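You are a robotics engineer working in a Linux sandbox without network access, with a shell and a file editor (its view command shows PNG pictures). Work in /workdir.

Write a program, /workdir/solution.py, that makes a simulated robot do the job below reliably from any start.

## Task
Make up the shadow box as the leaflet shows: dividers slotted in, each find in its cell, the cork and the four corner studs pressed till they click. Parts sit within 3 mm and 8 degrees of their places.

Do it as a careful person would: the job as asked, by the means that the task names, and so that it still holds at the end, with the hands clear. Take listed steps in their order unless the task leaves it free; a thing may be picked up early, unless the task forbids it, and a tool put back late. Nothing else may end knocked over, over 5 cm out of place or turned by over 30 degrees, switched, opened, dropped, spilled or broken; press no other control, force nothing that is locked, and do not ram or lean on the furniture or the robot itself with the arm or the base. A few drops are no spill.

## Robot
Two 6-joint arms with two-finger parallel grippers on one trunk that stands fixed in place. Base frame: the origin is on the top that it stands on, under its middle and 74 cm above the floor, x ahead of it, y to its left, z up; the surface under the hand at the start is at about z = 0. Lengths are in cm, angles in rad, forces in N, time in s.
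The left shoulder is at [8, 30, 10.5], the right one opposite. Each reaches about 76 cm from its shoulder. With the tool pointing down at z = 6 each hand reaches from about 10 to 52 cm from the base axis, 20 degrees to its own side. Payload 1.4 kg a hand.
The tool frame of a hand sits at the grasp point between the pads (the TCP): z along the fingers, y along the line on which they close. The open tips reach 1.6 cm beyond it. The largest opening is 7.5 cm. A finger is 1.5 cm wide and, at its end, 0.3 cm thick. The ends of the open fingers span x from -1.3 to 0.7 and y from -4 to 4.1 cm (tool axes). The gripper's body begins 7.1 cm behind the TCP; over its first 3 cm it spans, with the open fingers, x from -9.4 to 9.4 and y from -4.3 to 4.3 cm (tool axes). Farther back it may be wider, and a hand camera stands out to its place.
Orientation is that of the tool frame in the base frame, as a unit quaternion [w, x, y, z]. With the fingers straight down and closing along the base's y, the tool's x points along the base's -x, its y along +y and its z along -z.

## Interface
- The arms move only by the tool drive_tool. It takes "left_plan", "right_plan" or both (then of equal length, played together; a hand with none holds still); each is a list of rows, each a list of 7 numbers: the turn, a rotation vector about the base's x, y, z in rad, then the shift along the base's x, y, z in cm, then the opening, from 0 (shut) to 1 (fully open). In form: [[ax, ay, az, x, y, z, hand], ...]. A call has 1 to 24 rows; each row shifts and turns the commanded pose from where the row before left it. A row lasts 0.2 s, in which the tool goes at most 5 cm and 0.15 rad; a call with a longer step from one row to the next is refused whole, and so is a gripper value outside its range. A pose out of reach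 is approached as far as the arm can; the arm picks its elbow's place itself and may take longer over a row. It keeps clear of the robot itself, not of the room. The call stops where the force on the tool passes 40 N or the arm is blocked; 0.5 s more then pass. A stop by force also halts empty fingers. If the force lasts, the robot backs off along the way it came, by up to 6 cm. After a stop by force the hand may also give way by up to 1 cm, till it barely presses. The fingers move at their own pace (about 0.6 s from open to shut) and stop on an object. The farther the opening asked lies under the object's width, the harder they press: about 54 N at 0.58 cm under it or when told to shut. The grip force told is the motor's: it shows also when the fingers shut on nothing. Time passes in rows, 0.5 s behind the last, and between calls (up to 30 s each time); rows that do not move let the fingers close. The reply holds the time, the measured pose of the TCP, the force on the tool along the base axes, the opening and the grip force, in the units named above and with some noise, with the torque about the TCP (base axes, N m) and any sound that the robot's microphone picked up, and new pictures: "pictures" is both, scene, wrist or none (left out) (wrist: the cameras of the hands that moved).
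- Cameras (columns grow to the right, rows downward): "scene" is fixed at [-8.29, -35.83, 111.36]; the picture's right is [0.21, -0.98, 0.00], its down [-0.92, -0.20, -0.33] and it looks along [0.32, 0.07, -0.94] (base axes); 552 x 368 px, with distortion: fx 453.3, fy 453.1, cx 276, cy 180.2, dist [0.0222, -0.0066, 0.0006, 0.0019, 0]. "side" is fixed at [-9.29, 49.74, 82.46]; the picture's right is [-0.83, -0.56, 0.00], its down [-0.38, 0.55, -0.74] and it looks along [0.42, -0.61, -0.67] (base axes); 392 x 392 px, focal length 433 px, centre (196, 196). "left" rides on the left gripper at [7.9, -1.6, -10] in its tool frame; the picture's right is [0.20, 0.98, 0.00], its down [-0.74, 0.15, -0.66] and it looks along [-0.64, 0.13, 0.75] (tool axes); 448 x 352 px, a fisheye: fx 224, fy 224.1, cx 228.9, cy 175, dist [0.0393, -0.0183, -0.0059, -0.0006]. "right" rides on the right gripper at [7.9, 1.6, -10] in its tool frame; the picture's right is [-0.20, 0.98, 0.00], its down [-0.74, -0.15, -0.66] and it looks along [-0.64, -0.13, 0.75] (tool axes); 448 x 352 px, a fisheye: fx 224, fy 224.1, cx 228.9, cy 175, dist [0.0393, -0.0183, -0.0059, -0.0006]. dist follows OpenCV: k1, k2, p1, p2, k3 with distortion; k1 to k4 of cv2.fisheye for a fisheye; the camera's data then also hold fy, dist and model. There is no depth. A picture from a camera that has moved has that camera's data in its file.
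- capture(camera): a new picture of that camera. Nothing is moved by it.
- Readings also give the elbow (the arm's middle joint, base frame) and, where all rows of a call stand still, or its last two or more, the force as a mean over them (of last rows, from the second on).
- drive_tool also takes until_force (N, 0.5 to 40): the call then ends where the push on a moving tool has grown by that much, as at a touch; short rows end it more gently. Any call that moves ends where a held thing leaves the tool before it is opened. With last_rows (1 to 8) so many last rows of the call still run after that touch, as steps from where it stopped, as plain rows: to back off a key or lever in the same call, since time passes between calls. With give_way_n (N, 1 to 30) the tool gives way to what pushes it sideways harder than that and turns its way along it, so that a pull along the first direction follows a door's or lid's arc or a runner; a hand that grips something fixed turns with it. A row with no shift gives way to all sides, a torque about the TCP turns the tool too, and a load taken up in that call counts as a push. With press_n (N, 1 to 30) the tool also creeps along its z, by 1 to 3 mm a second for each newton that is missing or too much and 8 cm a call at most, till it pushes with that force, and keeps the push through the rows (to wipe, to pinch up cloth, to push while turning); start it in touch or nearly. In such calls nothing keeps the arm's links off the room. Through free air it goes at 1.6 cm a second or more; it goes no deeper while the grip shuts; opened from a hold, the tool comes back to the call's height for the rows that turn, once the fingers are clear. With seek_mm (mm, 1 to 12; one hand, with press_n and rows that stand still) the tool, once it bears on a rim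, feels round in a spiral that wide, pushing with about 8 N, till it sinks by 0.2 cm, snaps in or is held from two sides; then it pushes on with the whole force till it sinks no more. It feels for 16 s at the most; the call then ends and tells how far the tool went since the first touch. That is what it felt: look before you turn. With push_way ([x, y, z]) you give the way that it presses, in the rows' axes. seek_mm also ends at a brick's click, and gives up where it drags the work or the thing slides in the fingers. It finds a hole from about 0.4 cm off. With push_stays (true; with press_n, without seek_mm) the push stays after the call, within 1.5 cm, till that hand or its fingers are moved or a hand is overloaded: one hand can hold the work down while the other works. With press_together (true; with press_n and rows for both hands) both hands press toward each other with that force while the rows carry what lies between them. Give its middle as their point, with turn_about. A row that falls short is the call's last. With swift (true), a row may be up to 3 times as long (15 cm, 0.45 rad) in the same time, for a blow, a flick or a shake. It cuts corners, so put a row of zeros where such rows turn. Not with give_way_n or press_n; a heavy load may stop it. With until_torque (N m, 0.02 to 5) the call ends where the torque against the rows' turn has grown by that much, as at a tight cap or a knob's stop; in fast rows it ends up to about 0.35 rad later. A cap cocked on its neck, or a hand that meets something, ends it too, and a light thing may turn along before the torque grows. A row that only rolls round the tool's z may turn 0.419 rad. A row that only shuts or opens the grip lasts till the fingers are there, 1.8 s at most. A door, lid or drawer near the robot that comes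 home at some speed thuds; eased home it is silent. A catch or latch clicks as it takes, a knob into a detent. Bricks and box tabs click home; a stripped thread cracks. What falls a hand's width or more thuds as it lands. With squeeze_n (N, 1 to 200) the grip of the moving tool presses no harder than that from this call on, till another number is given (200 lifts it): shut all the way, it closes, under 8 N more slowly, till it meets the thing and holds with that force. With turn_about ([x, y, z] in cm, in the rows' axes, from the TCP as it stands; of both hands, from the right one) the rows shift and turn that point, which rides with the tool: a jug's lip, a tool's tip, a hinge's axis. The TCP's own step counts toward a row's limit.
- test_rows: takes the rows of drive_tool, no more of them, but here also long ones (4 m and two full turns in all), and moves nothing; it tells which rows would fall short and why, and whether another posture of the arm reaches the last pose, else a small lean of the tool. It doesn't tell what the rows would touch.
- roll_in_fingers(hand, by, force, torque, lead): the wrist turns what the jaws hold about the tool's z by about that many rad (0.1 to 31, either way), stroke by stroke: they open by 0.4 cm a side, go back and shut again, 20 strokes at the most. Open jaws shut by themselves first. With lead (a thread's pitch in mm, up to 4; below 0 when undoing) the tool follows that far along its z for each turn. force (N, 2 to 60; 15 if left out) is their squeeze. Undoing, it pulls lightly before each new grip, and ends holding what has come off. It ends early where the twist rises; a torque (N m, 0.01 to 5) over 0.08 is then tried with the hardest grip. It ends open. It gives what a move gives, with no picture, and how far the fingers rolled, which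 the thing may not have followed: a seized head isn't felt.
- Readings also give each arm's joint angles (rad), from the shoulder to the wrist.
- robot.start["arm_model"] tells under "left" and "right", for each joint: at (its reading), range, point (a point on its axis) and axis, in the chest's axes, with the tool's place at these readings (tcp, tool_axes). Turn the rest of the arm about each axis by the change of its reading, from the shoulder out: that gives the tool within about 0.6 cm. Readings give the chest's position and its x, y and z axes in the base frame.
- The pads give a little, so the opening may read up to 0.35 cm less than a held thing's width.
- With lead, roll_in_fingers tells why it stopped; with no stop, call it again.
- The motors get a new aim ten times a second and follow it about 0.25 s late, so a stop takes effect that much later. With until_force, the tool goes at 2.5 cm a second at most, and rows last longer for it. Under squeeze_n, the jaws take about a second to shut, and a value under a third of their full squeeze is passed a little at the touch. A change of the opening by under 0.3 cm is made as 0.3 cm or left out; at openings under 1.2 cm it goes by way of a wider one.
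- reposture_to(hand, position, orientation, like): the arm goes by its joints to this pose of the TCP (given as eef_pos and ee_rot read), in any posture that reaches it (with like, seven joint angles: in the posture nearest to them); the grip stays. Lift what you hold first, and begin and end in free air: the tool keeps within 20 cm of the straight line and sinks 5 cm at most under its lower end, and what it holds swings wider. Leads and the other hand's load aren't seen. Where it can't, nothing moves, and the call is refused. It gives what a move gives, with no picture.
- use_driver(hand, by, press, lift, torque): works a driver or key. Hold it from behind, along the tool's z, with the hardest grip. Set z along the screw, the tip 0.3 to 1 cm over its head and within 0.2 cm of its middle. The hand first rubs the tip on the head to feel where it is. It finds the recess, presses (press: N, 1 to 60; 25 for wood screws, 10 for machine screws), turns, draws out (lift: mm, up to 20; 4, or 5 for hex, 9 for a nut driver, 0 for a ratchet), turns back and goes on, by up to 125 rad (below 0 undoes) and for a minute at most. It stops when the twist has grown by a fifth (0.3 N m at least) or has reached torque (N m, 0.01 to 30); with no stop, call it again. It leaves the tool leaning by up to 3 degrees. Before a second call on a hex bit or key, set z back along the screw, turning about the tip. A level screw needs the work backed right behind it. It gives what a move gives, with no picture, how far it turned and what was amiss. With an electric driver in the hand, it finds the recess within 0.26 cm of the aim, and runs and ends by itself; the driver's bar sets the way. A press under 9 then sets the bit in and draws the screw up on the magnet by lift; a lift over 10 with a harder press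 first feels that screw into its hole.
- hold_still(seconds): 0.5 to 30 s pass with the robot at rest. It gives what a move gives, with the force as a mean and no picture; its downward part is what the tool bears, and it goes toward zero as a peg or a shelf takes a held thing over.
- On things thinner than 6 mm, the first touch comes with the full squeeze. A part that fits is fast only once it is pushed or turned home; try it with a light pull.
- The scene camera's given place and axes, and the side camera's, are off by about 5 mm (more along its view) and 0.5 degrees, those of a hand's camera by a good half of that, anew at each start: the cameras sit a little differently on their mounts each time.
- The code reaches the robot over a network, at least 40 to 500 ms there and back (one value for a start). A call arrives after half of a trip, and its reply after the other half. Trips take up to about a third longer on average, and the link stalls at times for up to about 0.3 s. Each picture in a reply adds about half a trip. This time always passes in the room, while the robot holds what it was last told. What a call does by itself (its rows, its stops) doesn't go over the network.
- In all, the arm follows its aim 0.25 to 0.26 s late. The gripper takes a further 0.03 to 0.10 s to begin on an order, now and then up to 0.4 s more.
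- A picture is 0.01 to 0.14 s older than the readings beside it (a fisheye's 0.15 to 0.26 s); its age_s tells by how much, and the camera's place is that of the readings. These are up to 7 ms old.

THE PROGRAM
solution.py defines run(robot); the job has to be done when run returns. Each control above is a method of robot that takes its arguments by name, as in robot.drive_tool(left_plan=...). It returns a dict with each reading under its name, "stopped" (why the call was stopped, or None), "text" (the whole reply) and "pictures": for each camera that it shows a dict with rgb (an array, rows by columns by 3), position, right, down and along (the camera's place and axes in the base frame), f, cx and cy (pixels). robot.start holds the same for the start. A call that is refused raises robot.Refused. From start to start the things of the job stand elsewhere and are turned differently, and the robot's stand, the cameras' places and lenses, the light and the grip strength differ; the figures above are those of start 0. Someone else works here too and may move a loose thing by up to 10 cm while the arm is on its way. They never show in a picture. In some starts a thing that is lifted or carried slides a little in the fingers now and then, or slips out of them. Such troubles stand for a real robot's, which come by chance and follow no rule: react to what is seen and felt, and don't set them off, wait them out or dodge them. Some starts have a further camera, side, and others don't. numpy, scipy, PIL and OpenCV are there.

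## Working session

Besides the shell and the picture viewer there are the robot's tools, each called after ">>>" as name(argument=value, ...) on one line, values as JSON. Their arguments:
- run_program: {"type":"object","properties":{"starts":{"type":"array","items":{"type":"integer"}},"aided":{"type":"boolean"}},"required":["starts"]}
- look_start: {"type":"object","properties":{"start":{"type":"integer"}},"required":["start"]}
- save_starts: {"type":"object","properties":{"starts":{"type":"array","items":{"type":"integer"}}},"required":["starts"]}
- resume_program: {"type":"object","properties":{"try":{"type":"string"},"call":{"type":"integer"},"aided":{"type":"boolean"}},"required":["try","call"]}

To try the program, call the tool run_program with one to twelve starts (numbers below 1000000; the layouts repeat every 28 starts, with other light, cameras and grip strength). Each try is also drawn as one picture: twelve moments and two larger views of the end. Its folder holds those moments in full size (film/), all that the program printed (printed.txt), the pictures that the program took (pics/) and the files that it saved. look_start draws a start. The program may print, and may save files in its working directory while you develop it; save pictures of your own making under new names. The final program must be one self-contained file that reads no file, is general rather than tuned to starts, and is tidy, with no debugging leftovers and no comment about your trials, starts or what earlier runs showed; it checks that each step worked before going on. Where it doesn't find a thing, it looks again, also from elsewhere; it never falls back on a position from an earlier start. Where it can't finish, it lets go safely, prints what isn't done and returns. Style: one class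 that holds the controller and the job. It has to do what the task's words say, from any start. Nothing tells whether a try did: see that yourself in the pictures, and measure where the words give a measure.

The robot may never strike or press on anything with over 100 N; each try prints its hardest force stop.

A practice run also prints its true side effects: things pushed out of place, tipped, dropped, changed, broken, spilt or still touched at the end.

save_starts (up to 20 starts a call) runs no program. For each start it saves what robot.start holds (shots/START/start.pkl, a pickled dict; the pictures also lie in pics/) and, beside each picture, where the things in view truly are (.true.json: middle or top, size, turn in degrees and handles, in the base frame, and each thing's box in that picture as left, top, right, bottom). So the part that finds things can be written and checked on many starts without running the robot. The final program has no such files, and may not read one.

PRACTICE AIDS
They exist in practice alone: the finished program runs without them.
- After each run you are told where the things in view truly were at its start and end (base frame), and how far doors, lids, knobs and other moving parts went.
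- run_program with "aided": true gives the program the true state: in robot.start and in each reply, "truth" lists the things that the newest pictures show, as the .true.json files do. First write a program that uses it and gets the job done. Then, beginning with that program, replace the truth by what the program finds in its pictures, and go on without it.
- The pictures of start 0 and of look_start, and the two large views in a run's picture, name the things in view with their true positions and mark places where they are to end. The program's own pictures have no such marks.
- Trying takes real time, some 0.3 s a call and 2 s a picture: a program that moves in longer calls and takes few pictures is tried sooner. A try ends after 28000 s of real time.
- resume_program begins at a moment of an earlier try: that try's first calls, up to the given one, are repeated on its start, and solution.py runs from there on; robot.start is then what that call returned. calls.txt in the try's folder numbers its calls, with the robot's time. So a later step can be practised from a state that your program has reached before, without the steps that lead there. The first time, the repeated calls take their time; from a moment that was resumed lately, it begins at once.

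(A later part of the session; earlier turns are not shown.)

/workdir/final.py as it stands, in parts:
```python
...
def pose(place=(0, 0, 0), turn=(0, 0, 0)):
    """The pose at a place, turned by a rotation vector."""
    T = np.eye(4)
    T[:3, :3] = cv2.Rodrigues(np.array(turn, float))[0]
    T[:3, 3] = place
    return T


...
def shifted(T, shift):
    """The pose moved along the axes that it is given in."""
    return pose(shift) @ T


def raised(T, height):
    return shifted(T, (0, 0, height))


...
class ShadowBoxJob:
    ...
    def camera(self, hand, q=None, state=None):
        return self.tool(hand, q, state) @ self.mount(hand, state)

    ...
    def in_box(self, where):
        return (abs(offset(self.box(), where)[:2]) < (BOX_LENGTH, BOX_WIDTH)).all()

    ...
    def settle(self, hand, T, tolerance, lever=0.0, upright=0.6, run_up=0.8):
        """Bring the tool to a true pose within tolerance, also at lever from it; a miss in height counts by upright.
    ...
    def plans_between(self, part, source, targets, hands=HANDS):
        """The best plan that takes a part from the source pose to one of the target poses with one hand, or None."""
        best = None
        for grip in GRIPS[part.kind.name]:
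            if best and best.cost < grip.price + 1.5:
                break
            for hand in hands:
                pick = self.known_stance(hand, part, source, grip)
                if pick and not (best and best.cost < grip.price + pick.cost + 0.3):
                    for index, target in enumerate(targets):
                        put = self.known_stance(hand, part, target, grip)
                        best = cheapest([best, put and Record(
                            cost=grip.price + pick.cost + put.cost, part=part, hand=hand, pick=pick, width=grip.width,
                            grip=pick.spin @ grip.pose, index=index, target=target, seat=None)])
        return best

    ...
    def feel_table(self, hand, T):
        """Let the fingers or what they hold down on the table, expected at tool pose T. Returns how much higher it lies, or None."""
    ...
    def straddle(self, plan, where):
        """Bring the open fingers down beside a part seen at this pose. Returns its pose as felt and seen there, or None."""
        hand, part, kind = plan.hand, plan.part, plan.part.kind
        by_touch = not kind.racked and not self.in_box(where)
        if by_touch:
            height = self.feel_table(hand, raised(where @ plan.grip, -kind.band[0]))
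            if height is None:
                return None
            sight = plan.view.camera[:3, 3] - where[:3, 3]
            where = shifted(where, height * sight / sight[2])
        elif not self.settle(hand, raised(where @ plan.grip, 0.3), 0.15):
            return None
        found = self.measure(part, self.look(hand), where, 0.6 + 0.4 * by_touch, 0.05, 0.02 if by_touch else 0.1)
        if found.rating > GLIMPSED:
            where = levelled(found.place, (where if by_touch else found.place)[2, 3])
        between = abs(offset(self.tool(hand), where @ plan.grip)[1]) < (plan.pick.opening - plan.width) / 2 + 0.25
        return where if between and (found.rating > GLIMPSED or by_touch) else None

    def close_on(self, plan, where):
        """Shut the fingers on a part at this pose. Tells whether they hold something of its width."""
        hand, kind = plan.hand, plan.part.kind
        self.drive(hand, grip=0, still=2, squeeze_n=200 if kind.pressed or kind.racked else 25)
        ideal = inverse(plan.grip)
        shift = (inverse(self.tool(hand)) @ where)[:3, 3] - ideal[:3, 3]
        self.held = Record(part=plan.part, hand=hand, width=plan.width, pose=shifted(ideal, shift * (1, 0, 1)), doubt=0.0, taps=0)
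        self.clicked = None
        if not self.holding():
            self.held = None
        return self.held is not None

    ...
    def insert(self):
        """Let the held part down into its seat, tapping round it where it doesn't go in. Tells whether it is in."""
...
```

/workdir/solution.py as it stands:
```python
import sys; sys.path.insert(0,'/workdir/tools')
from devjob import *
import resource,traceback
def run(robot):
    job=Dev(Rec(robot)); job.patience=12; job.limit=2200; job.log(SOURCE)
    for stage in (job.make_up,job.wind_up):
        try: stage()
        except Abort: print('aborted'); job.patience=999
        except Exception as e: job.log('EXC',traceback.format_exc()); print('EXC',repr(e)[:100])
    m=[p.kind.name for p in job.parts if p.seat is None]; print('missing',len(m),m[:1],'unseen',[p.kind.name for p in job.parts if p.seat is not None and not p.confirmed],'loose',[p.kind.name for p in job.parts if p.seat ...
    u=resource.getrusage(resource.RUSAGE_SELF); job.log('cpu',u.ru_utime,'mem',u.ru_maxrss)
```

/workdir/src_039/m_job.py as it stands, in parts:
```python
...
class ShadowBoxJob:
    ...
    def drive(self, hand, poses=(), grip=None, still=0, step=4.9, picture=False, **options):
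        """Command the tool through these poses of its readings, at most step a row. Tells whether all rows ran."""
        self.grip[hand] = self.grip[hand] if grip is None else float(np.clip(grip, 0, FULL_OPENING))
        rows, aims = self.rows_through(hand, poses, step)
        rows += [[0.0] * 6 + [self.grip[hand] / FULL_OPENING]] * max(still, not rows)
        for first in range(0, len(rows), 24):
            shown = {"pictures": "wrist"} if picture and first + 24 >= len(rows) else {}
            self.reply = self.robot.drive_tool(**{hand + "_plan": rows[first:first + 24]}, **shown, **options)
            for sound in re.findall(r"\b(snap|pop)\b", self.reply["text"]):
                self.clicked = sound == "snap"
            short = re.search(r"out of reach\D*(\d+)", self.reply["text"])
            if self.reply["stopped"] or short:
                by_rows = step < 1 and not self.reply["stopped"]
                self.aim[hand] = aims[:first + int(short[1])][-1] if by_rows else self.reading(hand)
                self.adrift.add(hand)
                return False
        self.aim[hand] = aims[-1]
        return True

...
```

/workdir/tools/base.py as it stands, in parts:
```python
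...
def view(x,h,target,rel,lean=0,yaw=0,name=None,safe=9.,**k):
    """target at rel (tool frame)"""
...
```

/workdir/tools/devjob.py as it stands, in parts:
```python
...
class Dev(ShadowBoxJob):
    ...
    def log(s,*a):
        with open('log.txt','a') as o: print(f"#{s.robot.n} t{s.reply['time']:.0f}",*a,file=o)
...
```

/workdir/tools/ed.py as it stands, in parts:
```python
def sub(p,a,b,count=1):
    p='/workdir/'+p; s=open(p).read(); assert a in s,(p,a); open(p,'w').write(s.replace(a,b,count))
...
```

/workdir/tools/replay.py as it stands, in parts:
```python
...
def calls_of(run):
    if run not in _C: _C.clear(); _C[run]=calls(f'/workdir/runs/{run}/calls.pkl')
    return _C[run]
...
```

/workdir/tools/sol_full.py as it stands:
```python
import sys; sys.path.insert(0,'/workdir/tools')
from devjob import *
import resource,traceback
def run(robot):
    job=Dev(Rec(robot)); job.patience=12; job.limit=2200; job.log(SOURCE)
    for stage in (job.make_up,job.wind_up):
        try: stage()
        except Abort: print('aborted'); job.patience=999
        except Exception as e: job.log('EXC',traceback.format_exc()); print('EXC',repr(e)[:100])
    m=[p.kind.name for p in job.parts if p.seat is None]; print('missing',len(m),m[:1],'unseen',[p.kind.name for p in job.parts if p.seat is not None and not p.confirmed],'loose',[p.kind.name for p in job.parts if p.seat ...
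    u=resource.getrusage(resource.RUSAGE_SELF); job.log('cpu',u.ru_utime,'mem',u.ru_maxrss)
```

```bash
cd /workdir; for d in runs/0[23]*_start*; do s=${d##*start}; if [ $((s%28)) = 20 ] && [ -f $d/log.txt ]; then echo $d $(grep "PLAN red spool" $d/log.txt | cut -c1-130 | tr '\n' '|' | cut -c1-400); fi; done; echo; grep -c "table None" runs/03[4-9]*/log.txt runs/044*/log.txt | grep -v ":0"; sed -n 1,128p src/b_arm.py | grep -n "def guard_gap" -B14 -A16; sed -n 186,234p src/m_job.py; sed -n 257,269p src/m_job.py
```

```text
runs/024_start76 #410 t898 PLAN red spool right lean 10 cost 9.2 w2.4/3.7 lead 0 gap 0.2 from [12 -37] to [26 -5] |#422 t924 PLAN red spool right lean 30 cost 9.7 w2.4/3.7 lead 3 gap 0.3 from [12 -37] to [5 -60] relay|#428 t924 PLAN red spool right lean 30 cost 10.6 w2.4/3.7 lead 0 gap 0.6 from [12 -37] to [5 -60] relay|#434 t924 PLAN red spool right lean 10 cost 10.9 w2.4/3.7 lead 0 gap 0.2 from [12 -37] to [26 -
runs/026_start104 #203 t430 PLAN red spool right lean 10 cost 10.1 w2.4/3.7 lead 0 gap 0.1 from [12 -37] to [26 -5] |#215 t430 PLAN red spool right lean 30 cost 11.9 w2.4/3.7 lead 3 gap 0.0 from [12 -37] to [5 -60] relay|#233 t470 PLAN red spool right lean 0 cost 1.2 w2.4/4.3 lead 0 gap 10.4 from [5 -60] to [26 -5] |
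runs/029_start132 #214 t464 PLAN red spool right lean 10 cost 10.8 w2.4/3.7 lead 0 gap 0.0 from [12 -36] to [26 -5] |#226 t464 PLAN red spool right lean 30 cost 12.5 w2.4/3.7 lead 3 gap -0.0 from [12 -36] to [-5 -58] relay|#238 t464 PLAN red spool right lean 30 cost 12.8 w2.4/3.7 lead 0 gap 0.3 from [12 -36] to [-5 -58] relay|#271 t531 PLAN red spool right lean 10 cost 9.9 w2.4/3.7 lead 0 gap 0.1 from [12 -37]
runs/031_start160 #198 t397 PLAN red spool right lean 10 cost 9.6 w2.4/3.7 lead 0 gap 0.1 from [12 -37] to [26 -5] |#215 t397 PLAN red spool right lean 30 cost 11.3 w2.4/3.7 lead 3 gap 0.1 from [12 -37] to [5 -60] relay|#232 t439 PLAN red spool right lean 0 cost 1.2 w2.4/4.3 lead 0 gap 10.4 from [5 -60] to [26 -5] |
runs/033_start188 #194 t429 PLAN red spool right lean 10 cost 10.9 w2.4/3.7 lead 0 gap -0.0 from [12 -36] to [26 -5] |#211 t429 PLAN red spool right lean 30 cost 12.0 w2.4/3.7 lead 3 gap 0.0 from [12 -36] to [5 -60] relay|#246 t493 PLAN red spool right lean 0 cost 1.2 w2.4/4.3 lead 0 gap 10.3 from [5 -60] to [26 -5] |
runs/035_start216 #185 t392 PLAN red spool right lean 10 cost 8.7 w2.4/3.7 lead 0 gap 0.3 from [12 -37] to [28 -7] |#192 t407 PLAN red spool right lean 30 cost 10.5 w2.4/3.7 lead 3 gap 0.2 from [12 -37] to [5 -60] relay|#202 t427 PLAN red spool right lean 30 cost 10.2 w2.4/3.7 lead 0 gap 0.7 from [12 -37] to [5 -60] relay|#219 t460 PLAN red spool right lean 0 cost 1.1 w2.4/4.3 lead 0 gap 10.4 from [5 -60] to [2
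runs/036_start216 #199 t424 PLAN red spool right lean 10 cost 10.7 w2.4/3.7 lead 0 gap 0.0 from [12 -37] to [26 -5] |#216 t424 PLAN red spool right lean 30 cost 11.0 w2.4/3.7 lead 3 gap 0.1 from [12 -37] to [5 -60] relay|#233 t470 PLAN red spool right lean 0 cost 1.1 w2.4/4.3 lead 0 gap 10.4 from [5 -60] to [26 -5] |
runs/038_start244 #206 t399 PLAN red spool right lean 10 cost 10.7 w2.4/3.7 lead 0 gap 0.0 from [12 -36] to [26 -5] |#223 t399 PLAN red spool right lean 30 cost 11.2 w2.4/3.7 lead 3 gap 0.1 from [12 -36] to [5 -60] relay|#249 t443 PLAN red spool right lean 0 cost 1.1 w2.4/4.3 lead 0 gap 10.4 from [5 -60] to [26 -5] |

runs/034_start210/log.txt:2
runs/035_start216/log.txt:2
runs/035_start217/log.txt:2
runs/035_start220/log.txt:2
runs/036_start228/log.txt:2
runs/039_start256/log.txt:1
runs/044_start272/log.txt:16
99-def finger_spheres(links):
100-    return np.c_[apply(links[3], FINGER_SPHERES[:, :3]), FINGER_SPHERES[:, 3]]
101-
102-
103-def sphere_gaps(some, others):
104-    return norm(some[:, None, :3] - others[:, :3], axis=2) - some[:, 3:] - others[:, 3]
105-
106-
107-def body_gaps(links):
108-    """The gaps from the spheres round the hand to those round the feet, the mast and its own upper arm."""
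109-    arm = link_spheres(links)
110-    return sphere_gaps(np.vstack([arm[HAND_SPHERES], finger_spheres(links)]), np.vstack([FIXED_SPHERES, arm[LINK_SPHERES[:, 0] == 0]]))
111-
112-
113:def guard_gap(q, opening):
114-    """About how far an arm is from where the robot would refuse to take it."""
115-    links = forward("right", q)
116-    links = np.array([*links, np.eye(4), *[links[3] @ pose((0, side * opening / 2, 0)) for side in (1, -1)]])
117-    return sphere_gaps(link_spheres(links, HAND_GUARD), link_spheres(links, BODY_GUARD)).min()
118-
119-
120-def finger_cloud(opening):
121-    """Points all over the lower part of both fingers, in the tool's axes."""
122-    sections = np.array(FINGER_SECTIONS)[::-1].T
123-    z = TIP - np.array([0, 0.3, 0.6, 1, 1.4, 1.9, 2.4, 3, 3.7, 4.5])
124-    x = np.linspace(0.66, np.interp(z, sections[0], sections[1]), 7)
125-    y = opening / 2 + np.outer([0, 1], np.interp(z, sections[0], sections[2]))
126-    return np.stack(np.broadcast_arrays(x[:, None], np.r_[y, -y], z), -1).reshape(-1, 3)
127-
128-
            q = start + (goal - start) * share
            T = forward(hand, q)[3]
            dip = ends[0][2, 3] + (ends[1][2, 3] - ends[0][2, 3]) * share - T[2, 3]
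            lifted = joints_for(hand, raised(T, dip)) if dip > 0 and T[2, 3] < 16 else q
            path.append(lifted if joint_margin(lifted) > 0.01 else q)
        return path + [goal]

    def route(self, hand, start, goal, onward):
        """A clear path between two sets of joint angles, drawn in toward the shoulder where need be, or None."""
        def is_clear(q, berth):
            """Whether the arm is no nearer to anything than it has to be at the ends."""
            place = forward(hand, q)[3][:3, 3]
            needed = np.min([berth, *[gaps + 0.15 * np.maximum(berth, 0) * norm(place - end) for gaps, end in ends]], 0)
            return (self.clearances(hand, q) > needed - 0.3).all()

        ends = [(self.clearances(hand, q), forward(hand, q)[3][:3, 3]) for q in (start, goal)]
        detours = [[]] + [[np.r_[q[0], bend, np.pi / 2, q[5]] for q in stops] for bend in BENDS
                          for stops in ([(start + goal) / 2], [start], [goal], [start, goal])]
        refused = []
        for berth in BERTHS:
            for index, stops in enumerate(detours):
                path = [q for a, b in zip([start, *stops], [*stops, goal]) for q in self.leg(hand, a, b)]
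                if index not in refused and all(is_clear(q, berth) for q in path):
                    if self.in_reach(hand, [*path, *onward]):
                        return path
                    refused.append(index)
        return None

    def travel(self, hand, goal, onward=(), grip=None, **options):
        """Take the arm through free air to these joint angles, if it can go on to those onward. Tells whether it got there."""
        if hand in self.adrift:
            self.anchor(hand)
        if grip is not None and grip < self.grip[hand] - 0.3:
            self.drive(hand, grip=grip)
        path = self.route(hand, self.angles(hand), goal, onward)
        return path is not None and self.drive(hand, [forward(hand, q)[3] for q in path], grip, **options)

    def park(self, hand):
        """Fold the arm up out of the other's way."""
        if self.reading(hand)[2, 3] > PARKED_HEIGHT:
            return True
        return any(self.clearances(hand, q).min() > 0 and self.travel(hand, q)
                   for q in (PARKED + [azimuth, 0, 0, 0, 0, 0] for azimuth in (-0.3, 0, 0.4, -0.8)))

    def give(self, hand, q):
        """How far each joint gives way to a newton that pushes the fingertips up."""
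        _, slope = linearised(lambda angles: apply(self.tool(hand, angles), (0, 0, TIP))[2:], q)
        return slope[0] / JOINT_STIFFNESS

            here = self.tool(hand)
            miss = norm([*(here[:3, 3] - T[:3, 3]) * (1, 1, upright), lever * turn_of(here @ inverse(T))[2]])
            if self.reply[hand + "_force"][2] > 10 and miss > tolerance:
                break
            self.lag[hand] = np.clip(self.lag[hand] + (goal - self.angles(hand)) * (0.7 if attempt > 1 else 1), -0.03, 0.03)
            if miss < (tolerance * (1 + attempt / 4) if attempt < 4 else 0.5 + tolerance):
                return True
        self.lag[hand] = np.zeros(6)
        self.adrift.add(hand)
        return False

    # ---- looking
```

```bash
cd /workdir; python - <<'E'
import sys; sys.path.insert(0,'tools')
from replay import *
C=calls_of('044_start272')
for n in list(range(230,236))+list(range(344,350))+list(range(460,475)):
    nm,a,r=C[n]
    if nm=='drive_tool':
        rows=np.array(a['right_plan']); print(n,len(rows),'sum',rows[:,3:6].sum(0).round(2),'first',rows[0,3:6].round(2),'->',r['right_eef_pos'],[l[60:220] for l in r['text'].split('\n') if 'reach' in l])
    else: print(n,nm,r['text'][:100].replace('\n',' '))
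E
sed -n 126,143p src/m_job.py
```

```text
230 test_rows every row is in reach
231 12 sum [ -6.43 -14.56   1.58] first [ 0.03 -1.19 -0.07] -> [12.84, -36.86, 9.09] []
232 7 sum [-0.03 -0.16 -6.2 ] first [-0.04 -0.08 -2.71] -> [12.94, -37.05, 6.86] ["ow 1 (row 1: the arm would meet the robot's body; short by 0.3 cm and 0.0 rad)"]
233 3 sum [-0.08 -0.02 -3.96] first [-0.08 -0.02 -3.96] -> [12.94, -37.03, 6.84] ["ow 1 (row 1: the arm would meet the robot's body; short by 4.0 cm and 0.017 rad)"]
234 1 sum [0. 0. 0.] first [0. 0. 0.] -> [12.94, -37.03, 6.84] []
235 1 sum [-0.02  0.03  0.69] first [-0.02  0.03  0.69] -> [12.75, -36.85, 7.31] []
344 24 sum [0.25 0.11 1.68] first [ 0.78 -1.08  1.11] -> [13.02, -37.05, 9.21] []
345 2 sum [0. 0. 0.] first [0. 0. 0.] -> [13.03, -37.03, 9.19] []
346 7 sum [ 0.   -0.04 -6.  ] first [-0.01 -0.03 -2.6 ] -> [12.95, -36.99, 3.33] []
347 5 sum [ 0.04  0.02 -1.9 ] first [ 0.01  0.01 -0.47] -> [12.95, -36.99, 3.32] ["ow 1 (row 1: the arm would meet the robot's body; short by 0.5 cm and 0.0 rad)"]
348 1 sum [0. 0. 0.] first [0. 0. 0.] -> [12.95, -36.98, 3.32] []
349 3 sum [ 0.03 -0.01  4.26] first [ 0.01 -0.    1.42] -> [12.92, -36.97, 7.32] []
460 5 sum [ 0.02  0.07 -1.98] first [ 0.01  0.02 -0.5 ] -> [12.95, -37.06, 3.37] ["ow 1 (row 1: the arm would meet the robot's body; short by 0.5 cm and 0.0 rad)"]
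461 1 sum [0. 0. 0.] first [0. 0. 0.] -> [12.94, -37.06, 3.37] []
462 3 sum [ 0.04 -0.05  4.21] first [ 0.01 -0.02  1.4 ] -> [12.95, -37.03, 7.34] []
463 reposture_to time: 622.9 left_eef_pos: [38.95, 40.23, 50.87] left_ee_rot: [0.722, -0.104, 0.675, 0.11] left_force
464 test_rows right hand would fall short: row 3 (row 3: the arm would meet the robot's body; short by 0.4 cm and 
465 test_rows right hand would fall short: row 11 (row 11: the arm would meet the robot's body; short by 0.4 cm an
466 test_rows right hand would fall short: row 11 (row 11: the arm would meet the robot's body; short by 0.4 cm an
467 test_rows right hand would fall short: row 11 (row 11: the arm would meet the robot's body; short by 0.4 cm an
468 test_rows every row is in reach
469 14 sum [0.03 0.03 1.76] first [ 1.01 -0.99  0.92] -> [13.02, -37.17, 9.19] []
470 7 sum [ 0.01  0.01 -6.23] first [-0.01 -0.01 -2.71] -> [12.99, -37.06, 3.36] ["ow 5 (row 5: the arm would meet the robot's body; short by 0.3 cm and 0.0 rad)"]
471 3 sum [ 0.01  0.07 -0.5 ] first [ 0.01  0.07 -0.5 ] -> [12.98, -37.06, 3.36] ["ow 1 (row 1: the arm would meet the robot's body; short by 0.5 cm and 0.017 rad)"]
472 6 sum [ 0.02  0.07 -2.16] first [ 0.    0.01 -0.43] -> [12.98, -37.06, 3.36] ["ow 1 (row 1: the arm would meet the robot's body; short by 0.4 cm and 0.0 rad)"]
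473 1 sum [0. 0. 0.] first [0. 0. 0.] -> [12.98, -37.06, 3.36] []
474 3 sum [0.   0.   4.24] first [-0.    0.    1.41] -> [12.94, -36.88, 7.38] []

    # ---- moving

    def rows_through(self, hand, poses, step=4.9, turn_step=0.148):
        """The rows that lead from the hand's aim through these poses of its readings, and its aims before and after each.

        The rows are rounded as the robot takes them, each making up for the one before.
        """
        rows, aims = [], [self.aim[hand]]
        for T in poses:
            count = int(max(norm(turn_of(T @ inverse(aims[-1]))) / turn_step, norm(T[:3, 3] - aims[-1][:3, 3]) / step)) + 1
            for left in range(count, 0, -1):
                aim = aims[-1]
                turn, shift = (turn_of(T @ inverse(aim)) / left).round(4), ((T[:3, 3] - aim[:3, 3]) / left).round(2)
                rows.append([*turn.tolist(), *shift.tolist(), self.grip[hand] / FULL_OPENING])
                aims.append(pose(aim[:3, 3] + shift, turn) @ shifted(aim, -aim[:3, 3]))
        return rows, aims
```

```bash
cd /workdir; python - <<'E'
import sys; sys.path.insert(0,'tools')
from ed import *
sub('src/p_pick.py','''        """Bring the open fingers down beside a part seen at this pose. Returns its pose as felt and seen there, or None."""
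        hand, part, kind = plan.hand, plan.part, plan.part.kind
        by_touch = not kind.racked and not self.in_box(where)
        if by_touch:
            height = self.feel_table(hand, raised(where @ plan.grip, -kind.band[0]))
            if height is None:
                return None
            sight = plan.view.camera[:3, 3] - where[:3, 3]
            where = shifted(where, height * sight / sight[2])
        elif not self.settle(hand, raised(where @ plan.grip, 0.3), 0.15):
            return None
''','''        """Bring the open fingers down beside a part seen at this pose. Returns its pose as felt and seen there, or None.

        Where the robot's body keeps the fingers from feeling the table, a tall part is taken by sight alone.
        """
        hand, part, kind = plan.hand, plan.part, plan.part.kind
        on_table = not kind.racked and not self.in_box(where)
        height = self.feel_table(hand, raised(where @ plan.grip, -kind.band[0])) if on_table else None
        by_touch = height is not None
        if by_touch:
            sight = plan.view.camera[:3, 3] - where[:3, 3]
            where = shifted(where, height * sight / sight[2])
        elif on_table and (kind.band[0] < 0.5 or "out of reach" not in self.reply["text"]):
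            return None
        elif not self.settle(hand, raised(where @ plan.grip, 0.3), 0.15):
            return None
        plan.doubt = 0.25 * (on_table and not by_touch)
''')
sub('src/p_pick.py',"doubt=0.0, taps=0)","doubt=plan.doubt, taps=0)")
sub('src/o_plan.py',"index=index, target=target, seat=None)","index=index, target=target, seat=None, doubt=0.0)")
E
tools/build.sh; awk 'length>140' final.py; tools/lg.sh 044_start275 305 335 | grep -v "glide\|settle" | head -30; cat tools/dev.py | head -40
```

```text
  2282  16166 126612 final.py
#306 t609 insert True miss [0.01 0.04 0.01] -0
#309 t613  box share 0.86 n 372 [0.03 -0.05 -0.02] [-1 -1 2]
#309 t613 UNSEEN small cog rating 0.44 share 0.44 n 21 [0.01 -0.07 -0.00] [-2 -0 -80]
#311 t616  box share 0.84 n 416 [0.04 -0.06 0.01] [-5 -2 -1]
#311 t616 UNSEEN small cog rating 0.63 share 0.63 n 27 [0.05 0.06 0.00] [-0 -5 66]
#313 t622  box share 0.85 n 393 [-0.18 0.11 0.12] [-3 4 4]
#313 t622 UNSEEN small cog rating 0.42 share 0.42 n 20 [-0.14 0.08 0.01] [2 3 -74]
#315 t625  box share 0.92 n 395 [0.07 0.09 0.08] [-1 -0 -1]
#315 t625 UNSEEN small cog rating 0.53 share 0.53 n 23 [0.04 -0.07 0.00] [0 -1 -14]
#317 t630  box share 0.85 n 312 [-0.05 -0.06 -0.03] [-3 0 -2]
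#317 t630 UNSEEN small cog rating 0.33 share 0.57 n 8 [-0.00 0.02 0.00] [2 2 22]
#321 t641  box share 0.81 n 393 [0.05 -0.27 -0.05] [-2 2 4]
#321 t641 UNSEEN small cog rating 0.44 share 0.44 n 20 [0.10 0.03 0.01] [-1 3 32]
#323 t647  box share 0.80 n 343 [0.06 0.18 0.26] [2 -6 2]
#323 t647 UNSEEN small cog rating 0.55 share 0.55 n 25 [0.07 0.08 0.00] [-2 5 72]
#325 t651  box share 0.84 n 294 [-0.12 0.12 -0.03] [-9 1 6]
#325 t651 UNSEEN small cog rating 0.38 share 0.44 n 19 [0.07 0.08 0.00] [-10 9 56]
#327 t654  box share 0.80 n 322 [0.09 -0.06 0.07] [-7 -1 -5]
#327 t654 UNSEEN small cog rating 0.00 share 0.00 n 0 [0.00 0.00 0.00] [0 0 0]
#327 t654 MISPLACED small cog [29.96 -9.55 2.99]
#327 t654 PLAN small cog right lean 0  cost 1.4 w2.2/4.2 lead 0 gap 12.7 from [30 -10] to [30 -9] 
#332 t669  measure small cog 0.84 [-0.14 -0.07 0.08 0.01]
# dev helpers: recording robot wrapper and replay
from lib import *
class Rec:
    """wraps the robot, logs calls and replies (with pictures) to calls.pkl"""
    def __init__(s,robot):
        s.r=robot; s.Refused=robot.Refused; s.f=open('calls.pkl','wb'); s.start=robot.start; s.n=0; s.truth={}
        pickle.dump(('start',{},robot.start),s.f); s.f.flush()
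    def __getattr__(s,name):
        def call(**k):
            r=getattr(s.r,name)(**k); s.n+=1; pickle.dump((name,k,r),s.f); s.f.flush(); return r
        return call
def calls(path):
    f=open(path,'rb'); out=[]
    while True:
        try: out.append(pickle.load(f))
        except (EOFError,pickle.UnpicklingError): return out
class Fake:
    """kinematic stand-in that returns the start pictures"""
    class Refused(Exception): pass
    def __init__(s,n):
        s.start=pickle.load(open(f'/workdir/shots/{n}/start.pkl','rb')); s.pics=dict(s.start['pictures']); s.d=dict(s.start); s.t=0
        s.T={h:pose_from_reading(s.d[h+'_eef_pos'],s.d[h+'_ee_rot']) for h in HANDS}
    def drive_tool(s,pictures=None,**k):
        from scipy.spatial.transform import Rotation as R
        for h in HANDS:
            for r in k.get(h+'_plan',[]):
                assert norm(r[:3])<=.15 and norm(r[3:6])<=5
                T=s.T[h].copy(); T[:3,:3]=pose(turn=r[:3])[:3,:3]@T[:3,:3]; T[:3,3]+=r[3:6]; s.T[h]=T; s.t+=.2
                if joint_margin(joints_for(h,T))<0: print('LIMIT',h,joints_for(h,T))
            s.d[h+'_eef_pos']=s.T[h][:3,3].tolist(); s.d[h+'_ee_rot']=np.roll(R.from_matrix(s.T[h][:3,:3]).as_quat(),1).tolist()
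        s.t+=.8
        return {**s.d,'time':s.t,'stopped':None,'text':'','pictures':dict(s.pics) if pictures else {}}
    def capture(s,camera): return {'pictures':dict(s.pics)}
class Replay:
    """returns the recorded replies in order, whatever is asked"""
    class Refused(Exception): pass
        s.c=calls(path); s.start=s.c[0][2]; s.i=0
    def __getattr__(s,name):
        def call(**k):
```

```bash
cd /workdir; cp tools/sol_full.py solution.py; cat >> solution.py <<'E'
import os
if os.getcwd().endswith(('283','285')):
    _ft=Dev.feel_table
    def _feel(s,hand,T):
        fr=sys._getframe(1)
        if fr.f_code.co_name=='straddle' and fr.f_locals['kind'].band[0]>=0.5:
            s.reply['text']+=' out of reach'; s.log(' FORCED BY SIGHT'); return None
        return _ft(s,hand,T)
    Dev.feel_table=_feel
E
```

```text
(no output)
```

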